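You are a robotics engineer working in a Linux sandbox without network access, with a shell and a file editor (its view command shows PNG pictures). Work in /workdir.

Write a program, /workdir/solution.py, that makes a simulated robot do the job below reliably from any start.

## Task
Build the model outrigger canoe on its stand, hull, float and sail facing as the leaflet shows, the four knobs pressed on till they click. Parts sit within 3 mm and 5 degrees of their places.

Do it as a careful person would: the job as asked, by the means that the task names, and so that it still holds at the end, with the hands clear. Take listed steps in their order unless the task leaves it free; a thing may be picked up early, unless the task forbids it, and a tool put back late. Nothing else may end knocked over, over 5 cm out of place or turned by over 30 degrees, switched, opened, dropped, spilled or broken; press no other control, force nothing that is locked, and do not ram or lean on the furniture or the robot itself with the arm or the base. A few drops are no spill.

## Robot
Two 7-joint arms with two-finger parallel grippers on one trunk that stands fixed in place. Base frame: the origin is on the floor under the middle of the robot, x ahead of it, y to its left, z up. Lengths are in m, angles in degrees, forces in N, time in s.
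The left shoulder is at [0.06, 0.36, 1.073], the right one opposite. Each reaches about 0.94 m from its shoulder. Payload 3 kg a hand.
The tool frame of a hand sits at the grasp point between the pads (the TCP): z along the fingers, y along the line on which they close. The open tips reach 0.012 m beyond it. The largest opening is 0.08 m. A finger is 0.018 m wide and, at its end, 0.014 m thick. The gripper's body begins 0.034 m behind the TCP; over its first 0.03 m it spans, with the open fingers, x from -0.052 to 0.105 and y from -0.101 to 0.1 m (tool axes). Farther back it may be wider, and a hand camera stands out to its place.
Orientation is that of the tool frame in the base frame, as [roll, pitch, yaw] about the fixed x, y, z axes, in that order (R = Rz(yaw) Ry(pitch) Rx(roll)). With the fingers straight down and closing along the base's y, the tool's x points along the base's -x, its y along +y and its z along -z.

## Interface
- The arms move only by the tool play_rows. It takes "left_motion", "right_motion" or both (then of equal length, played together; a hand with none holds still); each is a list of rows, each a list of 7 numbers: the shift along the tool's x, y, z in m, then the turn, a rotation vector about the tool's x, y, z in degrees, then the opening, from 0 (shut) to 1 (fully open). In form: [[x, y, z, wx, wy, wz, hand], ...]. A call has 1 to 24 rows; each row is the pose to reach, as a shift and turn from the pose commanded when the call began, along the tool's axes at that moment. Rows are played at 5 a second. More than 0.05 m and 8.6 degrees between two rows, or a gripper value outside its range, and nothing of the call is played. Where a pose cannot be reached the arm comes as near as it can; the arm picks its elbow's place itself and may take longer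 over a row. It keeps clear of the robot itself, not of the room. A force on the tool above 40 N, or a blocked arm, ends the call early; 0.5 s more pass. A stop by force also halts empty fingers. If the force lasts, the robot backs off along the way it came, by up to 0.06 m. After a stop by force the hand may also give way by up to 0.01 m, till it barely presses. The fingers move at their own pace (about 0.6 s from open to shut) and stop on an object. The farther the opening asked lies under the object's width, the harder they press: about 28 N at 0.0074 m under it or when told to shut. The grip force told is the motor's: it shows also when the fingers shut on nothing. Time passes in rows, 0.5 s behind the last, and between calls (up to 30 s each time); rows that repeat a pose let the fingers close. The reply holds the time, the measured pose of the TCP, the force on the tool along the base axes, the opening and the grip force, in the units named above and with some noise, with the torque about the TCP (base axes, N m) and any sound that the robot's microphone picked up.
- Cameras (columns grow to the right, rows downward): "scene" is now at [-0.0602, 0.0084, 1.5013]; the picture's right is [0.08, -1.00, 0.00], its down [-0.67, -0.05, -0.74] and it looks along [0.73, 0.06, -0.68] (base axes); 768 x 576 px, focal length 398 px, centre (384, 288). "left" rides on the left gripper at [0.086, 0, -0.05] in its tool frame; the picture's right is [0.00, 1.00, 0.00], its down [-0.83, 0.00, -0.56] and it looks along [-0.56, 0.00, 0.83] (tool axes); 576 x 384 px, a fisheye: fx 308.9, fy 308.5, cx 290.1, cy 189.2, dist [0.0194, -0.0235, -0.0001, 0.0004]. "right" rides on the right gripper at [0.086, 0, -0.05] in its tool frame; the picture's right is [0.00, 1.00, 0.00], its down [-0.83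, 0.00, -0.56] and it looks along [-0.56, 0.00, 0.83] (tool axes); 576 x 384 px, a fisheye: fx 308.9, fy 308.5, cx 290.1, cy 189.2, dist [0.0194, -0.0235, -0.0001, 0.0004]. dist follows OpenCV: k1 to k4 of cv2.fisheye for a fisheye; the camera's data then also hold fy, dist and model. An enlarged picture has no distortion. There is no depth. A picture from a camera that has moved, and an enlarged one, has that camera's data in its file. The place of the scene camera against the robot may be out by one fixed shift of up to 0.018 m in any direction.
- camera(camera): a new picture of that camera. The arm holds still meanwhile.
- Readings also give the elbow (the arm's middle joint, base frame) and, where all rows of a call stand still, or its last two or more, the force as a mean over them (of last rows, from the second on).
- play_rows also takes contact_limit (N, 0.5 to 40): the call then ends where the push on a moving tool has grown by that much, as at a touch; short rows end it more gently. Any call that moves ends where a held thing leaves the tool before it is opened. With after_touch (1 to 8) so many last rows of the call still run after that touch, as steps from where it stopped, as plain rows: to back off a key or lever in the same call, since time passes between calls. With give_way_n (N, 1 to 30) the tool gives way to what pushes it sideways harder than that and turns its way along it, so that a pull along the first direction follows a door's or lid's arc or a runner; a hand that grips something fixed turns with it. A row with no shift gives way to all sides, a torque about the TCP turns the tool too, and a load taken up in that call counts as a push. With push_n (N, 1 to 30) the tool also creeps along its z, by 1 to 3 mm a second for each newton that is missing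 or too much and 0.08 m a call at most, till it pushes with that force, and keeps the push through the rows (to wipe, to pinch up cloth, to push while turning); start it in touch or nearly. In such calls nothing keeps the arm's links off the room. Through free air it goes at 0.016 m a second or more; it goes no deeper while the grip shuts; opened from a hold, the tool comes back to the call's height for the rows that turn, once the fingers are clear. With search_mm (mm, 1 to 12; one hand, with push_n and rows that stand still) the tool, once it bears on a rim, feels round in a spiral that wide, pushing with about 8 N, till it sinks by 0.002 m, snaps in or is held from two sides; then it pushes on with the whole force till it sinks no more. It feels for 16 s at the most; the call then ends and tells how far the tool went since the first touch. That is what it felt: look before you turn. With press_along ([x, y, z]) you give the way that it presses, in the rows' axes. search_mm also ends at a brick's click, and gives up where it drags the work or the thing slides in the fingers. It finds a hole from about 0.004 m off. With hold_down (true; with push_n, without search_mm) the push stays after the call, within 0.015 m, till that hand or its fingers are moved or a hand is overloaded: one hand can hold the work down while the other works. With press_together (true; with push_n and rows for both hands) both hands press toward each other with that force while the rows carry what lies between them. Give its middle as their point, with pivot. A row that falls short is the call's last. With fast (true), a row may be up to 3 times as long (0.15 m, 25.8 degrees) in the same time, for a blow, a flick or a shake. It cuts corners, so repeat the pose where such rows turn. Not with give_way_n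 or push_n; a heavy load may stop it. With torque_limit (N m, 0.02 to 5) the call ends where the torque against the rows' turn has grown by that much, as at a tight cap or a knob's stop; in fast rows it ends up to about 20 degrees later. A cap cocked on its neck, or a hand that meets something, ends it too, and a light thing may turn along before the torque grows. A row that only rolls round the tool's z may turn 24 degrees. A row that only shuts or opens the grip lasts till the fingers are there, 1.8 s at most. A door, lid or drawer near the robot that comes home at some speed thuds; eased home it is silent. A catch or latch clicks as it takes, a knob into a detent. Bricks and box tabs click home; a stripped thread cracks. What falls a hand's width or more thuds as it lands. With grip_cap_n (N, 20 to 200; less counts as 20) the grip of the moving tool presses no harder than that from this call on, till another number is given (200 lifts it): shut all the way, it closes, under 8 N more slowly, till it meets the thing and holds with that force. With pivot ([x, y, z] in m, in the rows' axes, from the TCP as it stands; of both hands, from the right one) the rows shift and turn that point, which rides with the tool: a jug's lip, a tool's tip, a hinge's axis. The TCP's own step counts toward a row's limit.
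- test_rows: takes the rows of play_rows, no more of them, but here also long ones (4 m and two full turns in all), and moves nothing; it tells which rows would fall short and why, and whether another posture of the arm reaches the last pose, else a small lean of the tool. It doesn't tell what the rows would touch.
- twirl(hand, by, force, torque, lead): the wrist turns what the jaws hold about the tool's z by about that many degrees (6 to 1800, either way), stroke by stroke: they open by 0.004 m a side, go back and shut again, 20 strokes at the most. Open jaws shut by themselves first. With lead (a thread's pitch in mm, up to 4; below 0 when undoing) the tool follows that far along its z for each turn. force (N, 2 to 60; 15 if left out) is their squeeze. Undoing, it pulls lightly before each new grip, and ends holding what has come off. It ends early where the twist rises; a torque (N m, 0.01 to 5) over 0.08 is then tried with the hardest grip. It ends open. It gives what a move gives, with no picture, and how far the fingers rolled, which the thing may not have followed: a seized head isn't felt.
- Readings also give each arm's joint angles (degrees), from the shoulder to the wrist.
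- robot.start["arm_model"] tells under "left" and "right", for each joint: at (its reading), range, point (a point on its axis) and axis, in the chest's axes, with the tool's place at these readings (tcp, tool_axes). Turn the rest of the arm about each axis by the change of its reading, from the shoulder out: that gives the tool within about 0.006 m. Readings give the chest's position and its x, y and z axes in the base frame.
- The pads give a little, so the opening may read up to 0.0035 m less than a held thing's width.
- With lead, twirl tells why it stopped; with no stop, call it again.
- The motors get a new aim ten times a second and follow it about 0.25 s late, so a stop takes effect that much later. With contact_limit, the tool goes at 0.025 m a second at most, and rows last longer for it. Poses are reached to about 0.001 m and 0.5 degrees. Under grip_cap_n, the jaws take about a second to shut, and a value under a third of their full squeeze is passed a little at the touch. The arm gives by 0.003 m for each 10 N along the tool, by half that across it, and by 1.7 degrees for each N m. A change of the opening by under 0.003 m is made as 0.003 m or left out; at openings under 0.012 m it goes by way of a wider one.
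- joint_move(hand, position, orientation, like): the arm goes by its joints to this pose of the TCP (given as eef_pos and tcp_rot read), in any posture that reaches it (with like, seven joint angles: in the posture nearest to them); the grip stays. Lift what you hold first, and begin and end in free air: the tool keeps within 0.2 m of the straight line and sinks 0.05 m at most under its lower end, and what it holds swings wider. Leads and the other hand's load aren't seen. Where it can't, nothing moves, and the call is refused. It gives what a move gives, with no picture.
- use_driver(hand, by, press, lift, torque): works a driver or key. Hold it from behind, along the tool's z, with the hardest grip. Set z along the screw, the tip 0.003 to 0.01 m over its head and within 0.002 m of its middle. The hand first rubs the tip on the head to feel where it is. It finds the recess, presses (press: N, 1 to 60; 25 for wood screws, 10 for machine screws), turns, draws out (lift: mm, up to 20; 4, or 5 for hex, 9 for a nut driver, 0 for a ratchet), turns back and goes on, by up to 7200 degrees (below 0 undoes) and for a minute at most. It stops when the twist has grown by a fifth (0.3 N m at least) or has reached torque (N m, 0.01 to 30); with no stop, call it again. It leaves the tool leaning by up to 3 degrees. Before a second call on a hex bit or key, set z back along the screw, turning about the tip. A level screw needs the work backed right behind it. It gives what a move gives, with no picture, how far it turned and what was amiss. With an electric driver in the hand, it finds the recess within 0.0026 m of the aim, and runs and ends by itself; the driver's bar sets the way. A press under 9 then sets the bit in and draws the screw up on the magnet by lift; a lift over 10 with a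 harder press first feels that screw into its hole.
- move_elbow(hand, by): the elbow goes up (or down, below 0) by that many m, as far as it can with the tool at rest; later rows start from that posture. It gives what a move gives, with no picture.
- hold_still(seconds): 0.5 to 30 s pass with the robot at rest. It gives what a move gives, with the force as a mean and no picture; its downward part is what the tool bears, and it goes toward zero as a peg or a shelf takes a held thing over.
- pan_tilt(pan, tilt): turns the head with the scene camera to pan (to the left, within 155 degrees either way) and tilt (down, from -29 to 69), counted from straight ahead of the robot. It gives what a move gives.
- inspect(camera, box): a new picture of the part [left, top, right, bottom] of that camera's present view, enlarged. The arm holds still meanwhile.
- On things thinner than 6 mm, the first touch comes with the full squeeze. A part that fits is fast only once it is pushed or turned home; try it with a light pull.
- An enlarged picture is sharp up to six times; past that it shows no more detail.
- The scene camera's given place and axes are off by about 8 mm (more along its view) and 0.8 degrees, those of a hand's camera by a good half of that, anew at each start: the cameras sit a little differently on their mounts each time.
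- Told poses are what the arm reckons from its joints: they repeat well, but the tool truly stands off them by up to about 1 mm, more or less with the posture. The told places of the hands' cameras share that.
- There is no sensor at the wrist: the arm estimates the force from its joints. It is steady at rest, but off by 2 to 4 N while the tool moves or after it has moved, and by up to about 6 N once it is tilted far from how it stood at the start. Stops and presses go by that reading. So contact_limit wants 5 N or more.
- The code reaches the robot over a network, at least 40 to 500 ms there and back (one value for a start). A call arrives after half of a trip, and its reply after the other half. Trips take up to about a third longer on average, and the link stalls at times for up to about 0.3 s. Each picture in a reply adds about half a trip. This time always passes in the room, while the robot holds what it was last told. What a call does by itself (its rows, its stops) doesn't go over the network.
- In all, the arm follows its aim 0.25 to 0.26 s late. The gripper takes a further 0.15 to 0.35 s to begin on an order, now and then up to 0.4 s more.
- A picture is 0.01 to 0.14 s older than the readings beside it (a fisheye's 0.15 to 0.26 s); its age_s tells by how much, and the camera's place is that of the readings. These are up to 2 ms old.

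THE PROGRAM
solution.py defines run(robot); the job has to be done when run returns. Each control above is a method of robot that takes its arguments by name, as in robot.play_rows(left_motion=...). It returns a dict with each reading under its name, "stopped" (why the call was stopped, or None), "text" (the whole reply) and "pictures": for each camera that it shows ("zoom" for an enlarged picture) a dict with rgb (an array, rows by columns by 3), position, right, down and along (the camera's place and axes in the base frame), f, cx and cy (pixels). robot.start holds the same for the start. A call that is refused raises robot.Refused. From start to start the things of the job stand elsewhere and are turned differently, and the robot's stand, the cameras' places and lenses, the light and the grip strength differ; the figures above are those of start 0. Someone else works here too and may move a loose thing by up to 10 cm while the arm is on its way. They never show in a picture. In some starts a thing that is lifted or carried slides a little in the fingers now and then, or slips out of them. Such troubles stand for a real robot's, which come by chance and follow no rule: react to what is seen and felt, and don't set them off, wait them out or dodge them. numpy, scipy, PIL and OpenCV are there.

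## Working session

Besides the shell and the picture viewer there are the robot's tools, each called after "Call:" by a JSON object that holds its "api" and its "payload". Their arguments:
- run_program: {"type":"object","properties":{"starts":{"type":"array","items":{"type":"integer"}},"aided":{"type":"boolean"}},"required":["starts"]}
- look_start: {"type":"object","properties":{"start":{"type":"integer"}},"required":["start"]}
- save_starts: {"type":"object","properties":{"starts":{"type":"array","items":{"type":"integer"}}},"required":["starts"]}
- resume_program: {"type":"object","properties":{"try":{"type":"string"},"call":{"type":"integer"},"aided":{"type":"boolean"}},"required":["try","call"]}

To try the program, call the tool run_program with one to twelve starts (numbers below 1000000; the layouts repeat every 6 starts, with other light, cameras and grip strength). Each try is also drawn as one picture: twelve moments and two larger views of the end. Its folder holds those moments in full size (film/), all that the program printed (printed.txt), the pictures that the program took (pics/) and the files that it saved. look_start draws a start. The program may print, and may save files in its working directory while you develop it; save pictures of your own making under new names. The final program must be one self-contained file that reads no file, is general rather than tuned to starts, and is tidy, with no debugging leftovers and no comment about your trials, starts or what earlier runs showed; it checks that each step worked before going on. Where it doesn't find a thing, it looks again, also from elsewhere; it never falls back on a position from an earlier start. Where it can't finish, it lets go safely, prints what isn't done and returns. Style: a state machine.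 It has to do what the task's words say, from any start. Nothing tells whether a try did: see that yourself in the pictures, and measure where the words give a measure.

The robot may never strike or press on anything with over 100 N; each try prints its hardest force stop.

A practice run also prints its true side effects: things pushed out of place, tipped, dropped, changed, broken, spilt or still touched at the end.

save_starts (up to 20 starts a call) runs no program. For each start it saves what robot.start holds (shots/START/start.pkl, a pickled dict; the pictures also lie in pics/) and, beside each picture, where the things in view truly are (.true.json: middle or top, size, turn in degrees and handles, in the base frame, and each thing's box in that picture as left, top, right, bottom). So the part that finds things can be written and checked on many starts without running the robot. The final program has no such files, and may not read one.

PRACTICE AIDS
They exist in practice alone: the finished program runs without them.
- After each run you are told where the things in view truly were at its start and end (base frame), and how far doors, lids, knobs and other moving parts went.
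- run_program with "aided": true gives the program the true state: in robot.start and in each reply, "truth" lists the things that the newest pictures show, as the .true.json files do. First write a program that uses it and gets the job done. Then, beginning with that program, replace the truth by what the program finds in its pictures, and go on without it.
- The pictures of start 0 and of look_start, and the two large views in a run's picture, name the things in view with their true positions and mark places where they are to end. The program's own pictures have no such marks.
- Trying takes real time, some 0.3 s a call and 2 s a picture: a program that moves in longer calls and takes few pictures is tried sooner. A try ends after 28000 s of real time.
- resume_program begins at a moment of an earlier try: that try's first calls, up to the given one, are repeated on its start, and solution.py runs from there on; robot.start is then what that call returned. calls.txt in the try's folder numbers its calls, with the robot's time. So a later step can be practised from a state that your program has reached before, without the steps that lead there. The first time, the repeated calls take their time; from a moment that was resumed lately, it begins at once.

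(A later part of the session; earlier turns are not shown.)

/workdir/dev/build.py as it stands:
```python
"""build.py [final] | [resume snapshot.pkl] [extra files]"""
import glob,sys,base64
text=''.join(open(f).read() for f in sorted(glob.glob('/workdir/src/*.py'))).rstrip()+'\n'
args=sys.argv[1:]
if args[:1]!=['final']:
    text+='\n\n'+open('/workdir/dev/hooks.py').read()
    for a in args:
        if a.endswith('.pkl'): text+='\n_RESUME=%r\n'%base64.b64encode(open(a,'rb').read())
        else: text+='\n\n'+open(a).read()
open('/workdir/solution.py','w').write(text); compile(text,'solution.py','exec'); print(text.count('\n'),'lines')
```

Call:
{"api": "resume_program", "payload": {"try": "053_start67", "call": 373}}

```text
start 67: the program ran to its end; ended at 1144 s after 353 calls; force stops 0; side effects: none; picture: runs/056_start67/film.png
truly, at the start (base frame, m): canoe stand middle [0.829, 0.074, 0.751], turned -77.0 degrees; canoe hull middle [0.624, 0.056, 0.772], turned -91.0 degrees; outrigger float middle [0.812, 0.268, 0.772], turned -1.0 degrees; canoe sail middle [0.85, -0.276, 0.859], turned 153.0 degrees; deck cover middle [0.874, 0.346, 0.763], turned -153.0 degrees; canoe seat middle [0.78, 0.332, 0.749], turned -109.0 degrees; cross boom middle [0.802, -0.104, 0.745], turned -8.0 degrees; deck cover middle [0.804, 0.46, 0.763], turned 37.0 degrees; canoe seat middle [0.63, 0.388, 0.749], turned -99.0 degrees; cross boom middle [0.805, -0.15, 0.745], turned 2.0 degrees; boom knob middle [0.598, -0.184, 0.747], turned 168.0 degrees; boom knob middle [0.681, -0.155, 0.747], turned 169.0 degrees; boom knob middle [0.636, -0.168, 0.747], turned 179.0 degrees; boom knob middle [0.667, -0.217, 0.747], turned 169.0 degrees
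truly, at the end (base frame, m): canoe stand middle [0.831, 0.073, 0.751], turned -90.0 degrees; canoe hull middle [0.875, 0.072, 0.789], turned -90.0 degrees; outrigger float middle [0.78, 0.072, 0.789], turned -90.0 degrees; canoe sail middle [0.876, 0.11, 0.889], turned -90.0 degrees; deck cover middle [0.875, 0.22, 0.826], turned 91.0 degrees; canoe seat middle [0.875, -0.013, 0.802], turned 90.0 degrees; cross boom middle [0.827, 0.015, 0.808], turned 0.0 degrees; deck cover middle [0.874, -0.075, 0.826], turned -91.0 degrees; canoe seat middle [0.875, 0.157, 0.802], turned -90.0 degrees; cross boom middle [0.828, 0.13, 0.808], turned 0.0 degrees; boom knob middle [0.875, 0.014, 0.821], turned 179.0 degrees; boom knob middle [0.781, 0.13, 0.821], turned 149.0 degrees; boom knob middle [0.78, 0.014, 0.821], turned 119.0 degrees; boom knob middle [0.876, 0.13, 0.821], turned 159.0 degrees
The canoe is built.
```

```bash
cd /workdir; cat /tmp/c2.txt; grep -E "^==|SAY|RECOG" runs/056_start67/log.txt | grep -vE "knob" | cut -c1-150; sed -n '/== put_down/,/== look_again/p' runs/056_start67/log.txt | cut -c1-200 | head -40; grep -o "ey -0.4[2-9]" runs/056_start67/log.txt | sort | uniq -c; cat runs/053_*/log.txt | grep " r " | grep -o "ey -0.[45][0-9]" | sort | uniq -c
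```

```text
dev/cases/m5_76.pkl OK 32 []  p_aside:sail [r -16/0] (let go lean 75 fall 0) <sail lean 90 [ 634. -287.]> p:knob [r 24/0] p_aside:sail [r 2/-2] hold_up: p:sail [l 0/-0]
dev/cases/m5_79.pkl OK 32 []  p_aside:sail [r -16/0] (let go lean 75 fall 0) <sail lean 90 [ 634. -287.]> p:knob [r 24/0] p_aside:sail [r 2/-2] hold_up: p:sail [l 0/-0]
dev/cases/m5_75.pkl OK 33 []  p_aside:sail [r -16/0] (let go lean 75 fall 0) <sail lean 90 [ 634. -287.]> p:knob [r -8/0] p_aside:sail [r 2/-2] hold_up: p:sail [l 0/-0]
== choose stern boom (call 373, 1s cpu)
== make_room stern boom (call 373, 2s cpu)
== pick_aside stern boom (call 373, 17s cpu)
== put_down stern boom (call 386, 19s cpu)
== look_again stern boom (call 399, 23s cpu)
   RECOGNISE sail [5, 6, 7, 8] (array([741.3, 354.7, 746.1]), 'lean 91', True)
== choose stern boom (call 426, 30s cpu)
== pick stern boom (call 426, 30s cpu)
== bring stern boom (call 443, 32s cpu)
== align stern boom (call 448, 35s cpu)
== enter stern boom (call 452, 36s cpu)
== seat stern boom (call 455, 37s cpu)
== check stern boom (call 458, 37s cpu)
== fitted stern boom (call 460, 37s cpu)
== choose stern boom (call 460, 37s cpu)
== pick_aside sail (call 630, 81s cpu)
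== hold_up sail (call 650, 83s cpu)
== pick sail (call 660, 92s cpu)
== bring sail (call 677, 94s cpu)
== align sail (call 694, 96s cpu)
== enter sail (call 700, 98s cpu)
== seat sail (call 705, 99s cpu)
== check sail (call 708, 99s cpu)
== fitted sail (call 710, 99s cpu)
== choose sail (call 710, 99s cpu)
== return_stand sail (call 710, 99s cpu)
== finish sail (call 721, 101s cpu)
SAY The canoe is built.
== put_down stern boom (call 386, 19s cpu)
c387 639.5 play_rows r 8  [ 768.6 -136.9 1022.5] yaw 88 F [-1.  -0.4  1. ] w 11.5 g 31 j3 -0 j7 -61 ey -0.26 
c388 641.4 play_rows r 6  [ 734.7  -25.3 1022.9] yaw 83 F [-1.6 -1.6 -0.2] w 11.5 g 31 j3 1 j7 -49 ey -0.24 
c389 643.4 play_rows r 6  [ 701.2   87.5 1022. ] yaw 77 F [-0.8 -1.3 -0.7] w 11.5 g 31 j3 2 j7 -34 ey -0.22 
c390 645.2 play_rows r 6  [ 669.6  200.  1023.4] yaw 72 F [-2.  -0.8 -1.7] w 11.5 g 31 j3 -1 j7 -15 ey -0.17 
c391 647.2 play_rows r 6  [ 634.3  312.6 1022.8] yaw 66 F [-2.1  0.1 -0.9] w 11.5 g 31 j3 -12 j7 7 ey -0.12 
c392 650.2 play_rows r 11  [630.  332.  823.3] yaw 65 F [-2.2  0.2 -2.6] w 11.5 g 31 j3 -19 j7 20 ey -0.10 
c393 651.8 joint_move r   [629.3 332.6 823.5] yaw 65 F [-1.8  1.1 -2.3] w 11.5 g 31 j3 -0 j7 28 ey -0.11 
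c395 view 4 right f=392
   fit sail q 0.74 p 0.71 c -0.05 n 287 d [-0.33  0.63  2.96  0.78 -0.49  0.19] at [775.7 480.2 768.1] 135.5 [-38.8 -39.8]
   fit sail q 0.73 p 0.71 c -0.05 n 286 d [-0.34  0.35  2.83  0.71 -0.53  0.15] at [775.7 479.9 768. ] 135.5 [-38.8 -39.8]
c396 654.9 play_rows r 2  [630.  331.3 812.1] yaw 65 F [-1.6  0.1 -0.8] w 11.5 g 31 j3 -0 j7 26 ey -0.11 
c397 656.5 play_rows r 5 {'contact_limit': 8} [630.2 331.4 801.6] yaw 65 F [-1.9 -0.1  1.3] w 11.5 g 31 j3 0 j7 25 ey -0.11 
c398 658.0 play_rows r 2  [630.2 331.4 801.6] yaw 65 F [-1.9  0.4  0.5] w 32.8 g 0 j3 0 j7 24 ey -0.11 
c399 659.4 play_rows r 4  [606.6 321.  825.1] yaw 65 F [-1.3  1.5 -0.6] w 32.8 g 0 j3 -6 j7 38 ey -0.10 
== look_again stern boom (call 399, 23s cpu)
      1 ey -0.42
      1 ey -0.44
     38 ey -0.40
     29 ey -0.41
      1 ey -0.42
```

View /workdir/runs/056_start67/film.png

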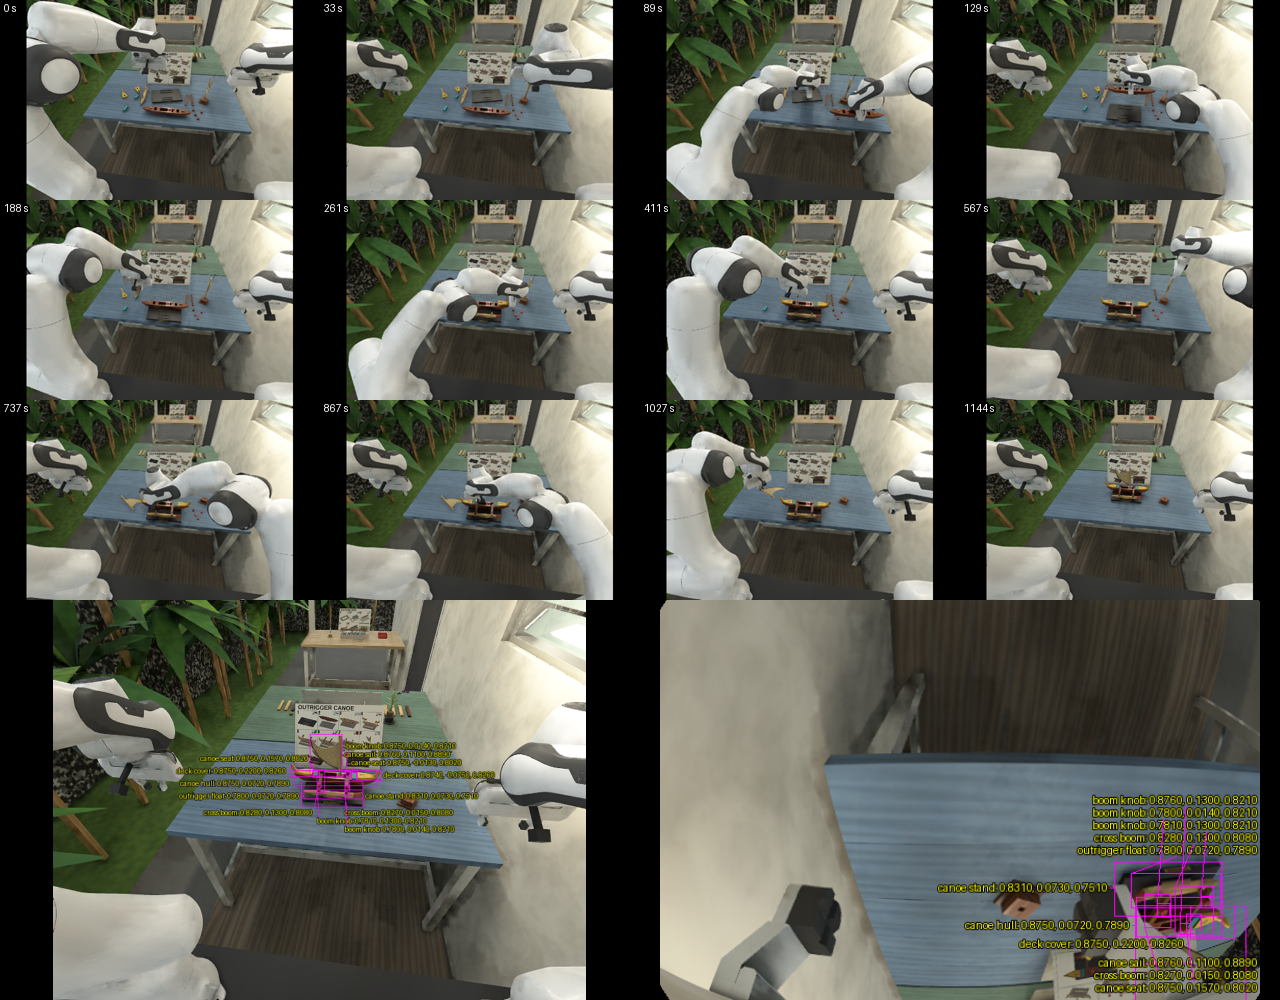

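```bash
cd /workdir; ls; ls dev | head -80; awk 'length>120' src/*.py | head; wc -l src/*.py
```

```text
dev
pics
runs
shots
solution.py
src
start0
ba.py
ba2.pkl
ba2.py
ba_sail.py
ba_sail2.py
ba_state.pkl
base.py
build.py
c67.pkl
case.py
cases
col.pkl
colours.pkl
data.py
dev_jm.py
ed.py
explore_common.py
failcheck.py
fingerba.pkl
fingerba.py
fingercal.pkl
fingercal.py
hooks.py
inject.py
jm.py
kin.py
l.sh
lib.py
merits.py
miss.py
mont.py
moved.py
old_fit.py
old_shapes.py
oldlib.py
pmodels.py
rect.py
rests.py
righting.py
show.py
sim.py
slides.py
src_v1
src_v2
src_v3
src_v4
src_v5_roll
src_v6
src_v7
stop.py
t_load.py
t_survey.py
why.py
widths.py
x.py
x_motion.py
x_motion2.py
x_motion3.py
   103 src/10_geometry.py
   147 src/20_shapes.py
   158 src/30_parts.py
   281 src/40_fit.py
   269 src/50_arms.py
   530 src/60_room.py
   225 src/70_sight.py
   729 src/80_job.py
  2442 total
```

```bash
cd /workdir; export OMP_NUM_THREADS=1 OPENBLAS_NUM_THREADS=1; cp -r src dev/src_v8; python3 dev/build.py final; wc solution.py; python3 -m pyflakes solution.py 2>&1 | head; (timeout 560 python3 dev/sim.py 0 2 > /tmp/sim_a.txt 2>&1 &) ; (timeout 560 python3 dev/sim.py 3 5 > /tmp/sim_b.txt 2>&1 &) ; sed -n 1,420p solution.py
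```

```text
2442 lines
  2442  14857 123881 solution.py
python3.13: No module named pyflakes
"""Builds the model outrigger canoe on its stand.

The hand cameras find each thing by its colour and then fit a model of its edges. The stand is slid into easy reach,
the parts are fitted in the leaflet's order under the camera's eye, and the stand is pushed back. The class Job at
the end is the state machine; after any trouble it frees the hands, looks at the table anew and goes on from there.
"""
import itertools
from contextlib import suppress
from dataclasses import dataclass
from functools import cached_property

import cv2
import numpy as np
from scipy.spatial import ConvexHull, cKDTree
from scipy.spatial.transform import Rotation

MM = 0.001
DEG = np.pi / 180
UP = np.array([0.0, 0.0, 1.0])


# ---------------------------------------------------------------- geometry

def turn(axis, degrees):
    """Rotation matrix about the axis 'x', 'y' or 'z'."""
    return Rotation.from_euler(axis, degrees, degrees=True).as_matrix()


def frame(position=(0, 0, 0), rotation=np.eye(3)):
    pose = np.eye(4)
    pose[:3, :3], pose[:3, 3] = rotation, position
    return pose


def flat(x, y, z, yaw=0.0):
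    return frame((x, y, z), turn('z', yaw))


def inverse(pose):
    return frame(-pose[:3, :3].T @ pose[:3, 3], pose[:3, :3].T)


def carry(pose, points):
    return np.asarray(points) @ pose[:3, :3].T + pose[:3, 3]


def carry_each(poses, points):
    return points @ poses[:, :3, :3].transpose(0, 2, 1) + poses[:, None, :3, 3]


def lowest(poses, points):
    """Per pose: the height of the lowest of the points."""
    return (poses[:, 2, :3] @ points.T).min(1) + poses[:, 2, 3]


def shifted(pose, shift):
    return frame(pose[:3, 3] + shift, pose[:3, :3])


def raised(pose, height):
    return shifted(pose, UP * height)


def rotvec(rotation):
    return Rotation.from_matrix(rotation).as_rotvec()


def nudged(pose, step):
    """The pose shifted by step[:3] and turned about its own origin by step[3:]."""
    return frame(pose[:3, 3] + step[:3], Rotation.from_rotvec(step[3:]).as_matrix() @ pose[:3, :3])


def difference(pose, origin):
    """The step that nudges origin onto pose."""
    return np.r_[pose[:3, 3] - origin[:3, 3], rotvec(pose[:3, :3] @ origin[:3, :3].T)]


def apart(a, b):
    """Distance and angle (degrees) between two poses."""
    step = difference(a, b)
    return np.linalg.norm(step[:3]), np.linalg.norm(step[3:]) / DEG


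def between(a, b, share):
    return nudged(a, difference(b, a) * share)


def yaw_of(pose):
    return np.arctan2(pose[1, 0], pose[0, 0]) / DEG


def level(pose, height):
    return flat(*pose[:2, 3], height, yaw_of(pose))


def lean_of(pose):
    return np.arccos(np.clip(pose[2, 2], -1, 1)) / DEG


def unit(vectors):
    return vectors / (np.linalg.norm(vectors, axis=-1, keepdims=True) + 1e-12)


# ------------------------------------------------------------------ shapes

class Shape:
    """A rigid shape made of lofted solids and rims of holes. It is described in mm."""

    def __init__(self):
        self.blocks, self.quads, self.lines = [], [], []

    def loft(self, rings, colour, convex=True, crease=32, drawn=True):
        rings = np.array(rings, float) * MM
        ahead = np.roll(rings, -1, 1)
        centres = rings.mean(1, keepdims=True)
        sides = unit(np.cross(ahead[1:] - rings[:-1], rings[1:] - ahead[:-1]))
        outward = (rings + ahead) / 2 - centres
        sides *= np.sign(np.sum(sides * (outward[1:] + outward[:-1])))
        caps = []
        for end, inner in ((0, 1), (-1, -2)):
            normal = unit(np.cross(rings[end] - centres[end], ahead[end] - centres[end]).sum(0))
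            normal *= np.sign(normal @ (centres[end] - centres[inner])[0])
            caps.append(np.broadcast_to(normal, (1, *rings.shape[1:])))
            self.quads += [(a, b, centres[end, 0], centres[end, 0]) for a, b in zip(rings[end], ahead[end])]
        self.quads += zip(*(c.reshape(-1, 3) for c in (rings[:-1], ahead[:-1], ahead[1:], rings[1:])))
        faces = np.concatenate([caps[0], sides, caps[1]])
        solid = len(self.blocks)
        if drawn:
            self._add_lines(rings, ahead, faces[:-1], faces[1:], crease, solid)
            self._add_lines(rings[:-1], rings[1:], sides, np.roll(sides, 1, 1), crease, solid)
        pieces = [rings] if convex else [rings[i:i + 2] for i in range(len(rings) - 1)]
        self.blocks += [(piece.reshape(-1, 3), colour, solid) for piece in pieces]
        return solid

    def _add_lines(self, start, end, left, right, crease, solid):
        start, end, left, right = (a.reshape(-1, 3) for a in (start, end, left, right))
        sharp = np.sum(left * right, 1) <= np.cos(crease * DEG)
        self.lines.append(np.c_[start, end, left, right, sharp, np.full(len(start), solid)])

    def prism(self, outline, low, high, colour, **options):
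        return self.loft([[(x, y, z) for x, y in outline] for z in (low, high)], colour, **options)

    def box(self, x, y, z, colour, **options):
        return self.prism(rectangle(x, y), *z, colour, **options)

    def bevelled(self, x, y, z, bevel, colour):
        def ring(inset, height):
            (x0, x1), (y0, y1), cut = np.add(x, (inset, -inset)), np.add(y, (inset, -inset)), bevel - 0.6 * inset
            return at_height([(x0 + cut, y0), (x1 - cut, y0), (x1, y0 + cut), (x1, y1 - cut), (x1 - cut, y1),
                              (x0 + cut, y1), (x0, y1 - cut), (x0, y0 + cut)], height)

        rings = [ring(bevel, z[0]), ring(0, z[0] + bevel), ring(0, z[1] - bevel), ring(bevel, z[1])]
        return self.loft(rings, colour, crease=80)

    def lathe(self, x, y, profile, colour, sides=20, **options):
        return self.loft([[(a, b, z) for a, b in circle(x, y, r, sides)] for z, r in profile], colour, **options)

    def rim(self, ring, normal, solid):
        """The outline of a hole in a flat face."""
        ring = np.array(ring, float) * MM
        normals = np.broadcast_to(np.array(normal, float), ring.shape)
        self._add_lines(ring, np.roll(ring, -1, 0), normals, normals, 0, solid)

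    def wire(self, start, end):
        """A bare edge that shows from every side."""
        self._add_lines(np.array(start) * MM, np.array(end) * MM, UP, -UP, 0, -2)

    def finish(self):
        pieces = []
        for line in itertools.chain(*self.lines):
            ends = np.linspace(line[0:3], line[3:6], 2 + int(np.linalg.norm(line[3:6] - line[0:3]) / (50 * MM)))
            pieces += [np.r_[start, end, line[6:]] for start, end in zip(ends, ends[1:])]
        self.lines = np.reshape(pieces, (-1, 14))
        self.corners = np.concatenate([block[0] for block in self.blocks])
        self.low, self.high = self.corners.min(0), self.corners.max(0)
        self.middle = (self.low + self.high) / 2
        self.radius = np.linalg.norm(self.corners - self.middle, axis=1).max()
        self.planes = [np.unique(ConvexHull(block[0]).equations.round(5), axis=0) for block in self.blocks]
        return self

    @cached_property
    def cloud(self):
        """Points all over the surface, a few mm apart."""
        pitch, points = max(3 * MM, self.radius / 35), []
        for a, b, c, d in self.quads:
            u = np.linspace(0, 1, 2 + int(np.linalg.norm(b - a) / pitch))[:, None, None]
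            v = np.linspace(0, 1, 2 + int(np.linalg.norm(d - a) / pitch))[None, :, None]
            points.append(((a + u * (b - a)) * (1 - v) + (d + u * (c - d)) * v).reshape(-1, 3))
        points = np.concatenate(points)
        return points[np.unique(np.round(points / (0.6 * pitch)), axis=0, return_index=True)[1]]

    @cached_property
    def paint(self):
        """Points spread through the shape, by colour; the main colour comes first."""
        random, groups = np.random.default_rng(0), {}
        for (corners, colour, _), planes in zip(self.blocks, self.planes):
            points = random.uniform(corners.min(0), corners.max(0), (3000, 3))
            points = points[np.all(points @ planes[:, :3].T + planes[:, 3] < 0, 1)]
            groups.setdefault(colour, []).append((points, np.full(len(points), ConvexHull(corners).area / len(points))))
        paint = []
        for colour, parts in groups.items():
            points, area = (np.concatenate(part) for part in zip(*parts))
            share = 0.15 if paint else 1.15 - 0.15 * len(groups)
            paint.append((colour, random.choice(points, int(110 * share), p=area / area.sum())))
        return paint

    @cached_property
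    def extremes(self):
        """The corners on which the shape can rest."""
        return self.corners[ConvexHull(self.corners).vertices]

    def contains(self, points):
        return np.any([np.all(points @ planes[:, :3].T + planes[:, 3] < 0, 1) for planes in self.planes], 0)

    def hides(self, eye, points, solids):
        """Which points lie behind this shape. A point isn't hidden by the solid that it belongs to."""
        rays = points - eye
        reach = 1 - 0.3 * MM / np.linalg.norm(rays, axis=1)
        hidden = np.zeros(len(points), bool)
        for (corners, _, solid), planes in zip(self.blocks, self.planes):
            centre = corners.mean(0) - eye
            size = np.linalg.norm(corners - eye - centre, axis=1).max()
            near = np.linalg.norm(np.cross(unit(rays), centre), axis=1) < size
            index = np.flatnonzero(near & ~hidden & (solids != solid))
            rate = rays[index] @ planes[:, :3].T
            rate[np.abs(rate) < 1e-12] = 1e-12
            crossing = -(planes[:, :3] @ eye + planes[:, 3] + 0.03 * MM) / rate
            enter = np.where(rate < 0, crossing, 0).max(1, initial=0)
            leave = np.where(rate > 0, crossing, 1).min(1, initial=1)
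            hidden[index] = enter < np.minimum(leave, reach[index])
        return hidden


def rectangle(x, y):
    return [(x[0], y[0]), (x[1], y[0]), (x[1], y[1]), (x[0], y[1])]


def circle(x, y, radius, sides=20):
    angles = np.arange(sides) * 2 * np.pi / sides
    return list(zip(x + radius * np.cos(angles), y + radius * np.sin(angles)))


def at_height(outline, z):
    return [(x, y, z) for x, y in outline]


def span(size, middle=0.0):
    return middle - size / 2, middle + size / 2


# ------------------------------------------------- the kit and the gripper (mm)

DECK, PIN_X, PEG_X, SEAT_X, STEP_X = 46, 58, 122, 85, 24
PLATE, KEEL, CRADLE, HULL_Y, FLOAT_Y = 16, 16, 17, 45.4, -50.5


def stand_shape():
    shape = Shape()
    shape.loft([at_height(rectangle(span(260 - bevel), span(160 - bevel)), z)
                for z, bevel in ((0, 0), (PLATE - 1.5, 0), (PLATE, 3.2))], 'grey', crease=50)
    for y, inner, outer in ((45.8, (103.2, 24.1), (112, 34.5)), (-50.2, (83, 21.7), (92, 32.7))):
        cradle = shape.box(span(outer[0]), span(outer[1], y), (PLATE, 21.8), 'grey')
        shape.rim(at_height(rectangle(span(inner[0]), span(inner[1], y)), 21.8), UP, cradle)
    return shape.finish()


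def add_pin(shape, x):
    shape.lathe(x, 0, [(DECK, 3.05), (62, 3.05), (64, 1.75)], 'tan', crease=50)


def hull_shape():
    shape, deck = Shape(), 45.5
    stations = [(100, 24.2, 7), (125, 22, 9.6), (145, 17.45, 13.6), (165, 11.6, 21.9), (185, 4.2, 35.4)]
    stations = [(-x, width, bottom) for x, width, bottom in stations[::-1]] + stations
    angles = np.linspace(0, np.pi, 13)
    section = list(zip(np.sign(np.cos(angles)) * np.abs(np.cos(angles)) ** 0.62, np.abs(np.sin(angles)) ** 0.62))
    body = shape.loft([[(x, width * a, deck - (deck - bottom) * b) for a, b in section]
                       for x, width, bottom in stations], 'brown', crease=45)
    for x in ((-94.5, -75.7), (75.7, 94.5), (-50.5, 8), (40, 50.5)):
        shape.rim(at_height(rectangle(x, span(31.8)), deck), UP, body)
    shape.rim(at_height(rectangle(span(10.8, STEP_X), span(10.8)), deck), UP, body)
    shape.box((8, 40), span(31.8), (40, deck - 0.2), 'red', drawn=False)
    shape.box(span(99.7), span(21.4), (0, KEEL), 'brown')
    for side in (-1, 1):
        shape.box(span(20, side * 122.2), span(8), (deck, 56.4), 'tan')
        add_pin(shape, side * PIN_X)
    return shape.finish()


def float_shape():
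    shape = Shape()
    stations = [(-125.3, 3.4, 21.8), (-109.2, 7.9, 20.3), (-89.2, 11.3, 19), (-70, 12.1, 18.9), (70, 12.1, 18.9),
                (88.7, 11.4, 20.8), (107.9, 8.1, 27.8), (125.3, 3.5, 38.6)]
    rings = np.array([[(x, y, z + rise) for y, rise in circle(0, 0, radius, 12)] for x, radius, z in stations])
    body = shape.loft(rings, 'tan', convex=False, crease=50)
    shape.blocks[-2:] = [(corners, 'red', solid) for corners, _, solid in shape.blocks[-2:]]
    shape.rim(rings[5], unit(rings[5] + np.roll(rings[5], -1, 0) - 2 * rings[5].mean(0)), body)
    shape.box(span(79.8), span(19.4), (0, KEEL), 'tan')
    for side in (-1, 1):
        post = circle(side * PIN_X, 0, 6)
        shape.loft([[(x, y, 31 - y * y / 22) for x, y in post], at_height(post, DECK)], 'tan')
        add_pin(shape, side * PIN_X)
    return shape.finish()


def cover_shape():
    shape = Shape()
    side = [(-48, 20.9), (-36, 20.55), (-15, 18), (10, 12.35), (34.2, 5)]
    plate = shape.prism(side + [(x, -y) for x, y in side[::-1]], 0, 11.4, 'yellow')
    slot = rectangle(span(21.2, -26), span(9))
    shape.rim(at_height(slot, 11.4), UP, plate)
    mirrored = [(x, -y) for x, y in side]
    walls = [side[:3] + slot[2:], mirrored[:3] + slot[:2], [side[0], mirrored[0], slot[0], slot[3]],
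             side[2:] + mirrored[2:]]
    shape.blocks = [(np.array(at_height(wall, 0) + at_height(wall, 11.4)) * MM, 'yellow', plate) for wall in walls]
    prow = [((13.1, 11.4), (33.9, 1.9)), ((28.5, 21.5), (44.85, 20)), ((35.65, 40.8), (48.3, 39.7)),
            ((42.7, 46.1), (42.8, 46))]
    shape.loft([[(a[0], -3.9, a[1]), (b[0], -3.9, b[1]), (b[0], 3.9, b[1]), (a[0], 3.9, a[1])] for a, b in prow],
               'yellow', convex=False)
    return shape.finish()


def seat_shape():
    shape = Shape()
    plate = shape.bevelled(span(22.3), span(47.8), (10.6, 18.3), 0.6, 'teal')
    shape.rim(at_height(rectangle(span(21.7), span(47.2)), 18), UP, plate)
    shape.bevelled(span(18), span(30.5), (0, 11.2), 0.6, 'teal')
    return shape.finish()


def boom_shape():
    shape = Shape()
    bar = shape.box(span(145.1), span(13.9), (0.1, 9.7), 'brown')
    for x in (-47.9, 47.9):
        shape.rim(at_height(circle(x, 0, 3.75), 9.7), UP, bar)
        shape.rim(at_height(circle(x, 0, 3.75), 0.1), -UP, bar)
    return shape.finish()


def knob_shape():
    shape = Shape()
    body = shape.lathe(0, 0, [(0, 8), (11.7, 8), (14.85, 5.1)], 'red')
    shape.rim(at_height(circle(0, 0, 3.2), 0), -UP, body)
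    return shape.finish()


def holder_shape():
    shape = Shape()
    shape.box(span(69.6), span(69.6), (0, 6.4), 'brown')
    block = shape.box(span(50), span(50), (6.4, 32), 'brown')
    shape.rim(at_height(rectangle(span(11.1), span(11.1)), 32), UP, block)
    return shape.finish()


def mast(top, crease):
    shape = Shape()
    shape.bevelled(span(9.9), span(9.9), (0, 25), 0.6, 'tan')
    shape.lathe(0, 0, [(25, 5.95)] + top, 'tan', sides=16, crease=crease)
    return shape


def sail_shape():
    shape = mast([(222.7, 6), (223.7, 5)], 50)
    ribs = [(-5.8, 62, 193.3), (-35.5, 73, 168.9), (-53.1, 82, 162.3), (-65.8, 93, 157), (-94.2, 121, 168),
            (-117.5, 163, 198.5), (-123.5, 200.5, 203.2)]
    shape.loft([[(x, -1, low), (x, 1, low), (x, 1, high), (x, -1, high)] for x, low, high in ribs], 'tan', convex=False)
    return shape.finish()


def leaflet_shape():
    shape = Shape()
    shape.loft([[(x, -96, 0), (x, 96, 0), (x, 38, 265)] for x in (-210, 210)], 'grey')
    shape.box(span(420), (-112, -100), (0, 0.2), 'table', drawn=False)
    return shape.finish()


SHAPES = dict(stand=stand_shape(), hull=hull_shape(), float=float_shape(), cover=cover_shape(), seat=seat_shape(),
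              boom=boom_shape(), knob=knob_shape(), holder=holder_shape(), sail=sail_shape(), leaflet=leaflet_shape(),
              foot=mast([(55, 5.95)], 100).finish())


CAMERA_MOUNT = frame((0.086, 0, -0.0486), turn('y', -34.3) @ turn('z', 90))
FINGER_EDGES = [((6.22, 1.5, 12.39), (7.6, 12, 11.57)), ((8.96, 1, -4.71), (9, 8.5, -4.85)),
                ((-8.96, 1, -4.71), (-9, 7.5, -4.85)), ((9.16, 9.51, 7.95), (9.52, 9.44, -6.1)),
                ((9.44, 14.28, 8.01), (9.63, 14.35, -6.09)), ((9.73, 16.67, -7.13), (11.12, 25.06, -21.78)),
                ((-8.7, 9.09, -7.32), (-9.46, 15.53, -18.63))]


def finger_edges(width):
    """The straight edges of the fingers that the hand's own camera sees, in the tool frame."""
    shape = Shape()
    shape.box(span(40), span(200), (-100, -60), 'grey', drawn=False)
    for side, ends in itertools.product((-1, 1), FINGER_EDGES):
        shape.wire(*((x, side * (y + width / MM / 2), z) for x, y, z in ends))
    return shape.finish()


def gripper_cover(width):
    """What the gripper hides from its own camera, with a small margin."""
    shape, gap = Shape(), width / MM / 2
    for side in (-1, 1):
        for sections in (((11.5, 9.5, -0.5, 15), (-5, 10, -0.5, 16)), ((-5, 10.5, 7, 17), (-36, 14, 12, 36))):
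            shape.loft([at_height(rectangle((-x, x), (side * (gap + near), side * (gap + far))), z)
                        for z, x, near, far in sections], 'grey', drawn=False)
    shape.box(span(45), span(204), (-100, -34), 'grey', drawn=False)
    return shape.finish()


# ----------------------------------------------------- fitting shapes to edges

DIRECTIONS = 12

# A colour is a curve of (log red/green, log green/blue, width), counted from the tint of the table top.
COLOURS = dict(table=[(-0.16, -0.22, 0.06), (0.01, 0.01, 0.05)],
               grey=[(0.11, 0.07, 0.05), (0.25, 0.25, 0.08)],
               brown=[(0.22, 0.12, 0.06), (0.45, 0.3, 0.1), (0.65, 0.55, 0.14), (0.9, 1.1, 0.22)],
               tan=[(0.22, 0.28, 0.06), (0.4, 0.66, 0.09)],
               yellow=[(0.27, 0.55, 0.08), (0.36, 1.0, 0.11), (0.4, 2.5, 0.2)],
               red=[(0.4, 0.05, 0.06), (1.0, 0.17, 0.14), (2.0, 0.4, 0.3)],
               teal=[(-0.22, 0.1, 0.1), (-0.7, 0.03, 0.2), (-2.0, 0.05, 0.3)])
```

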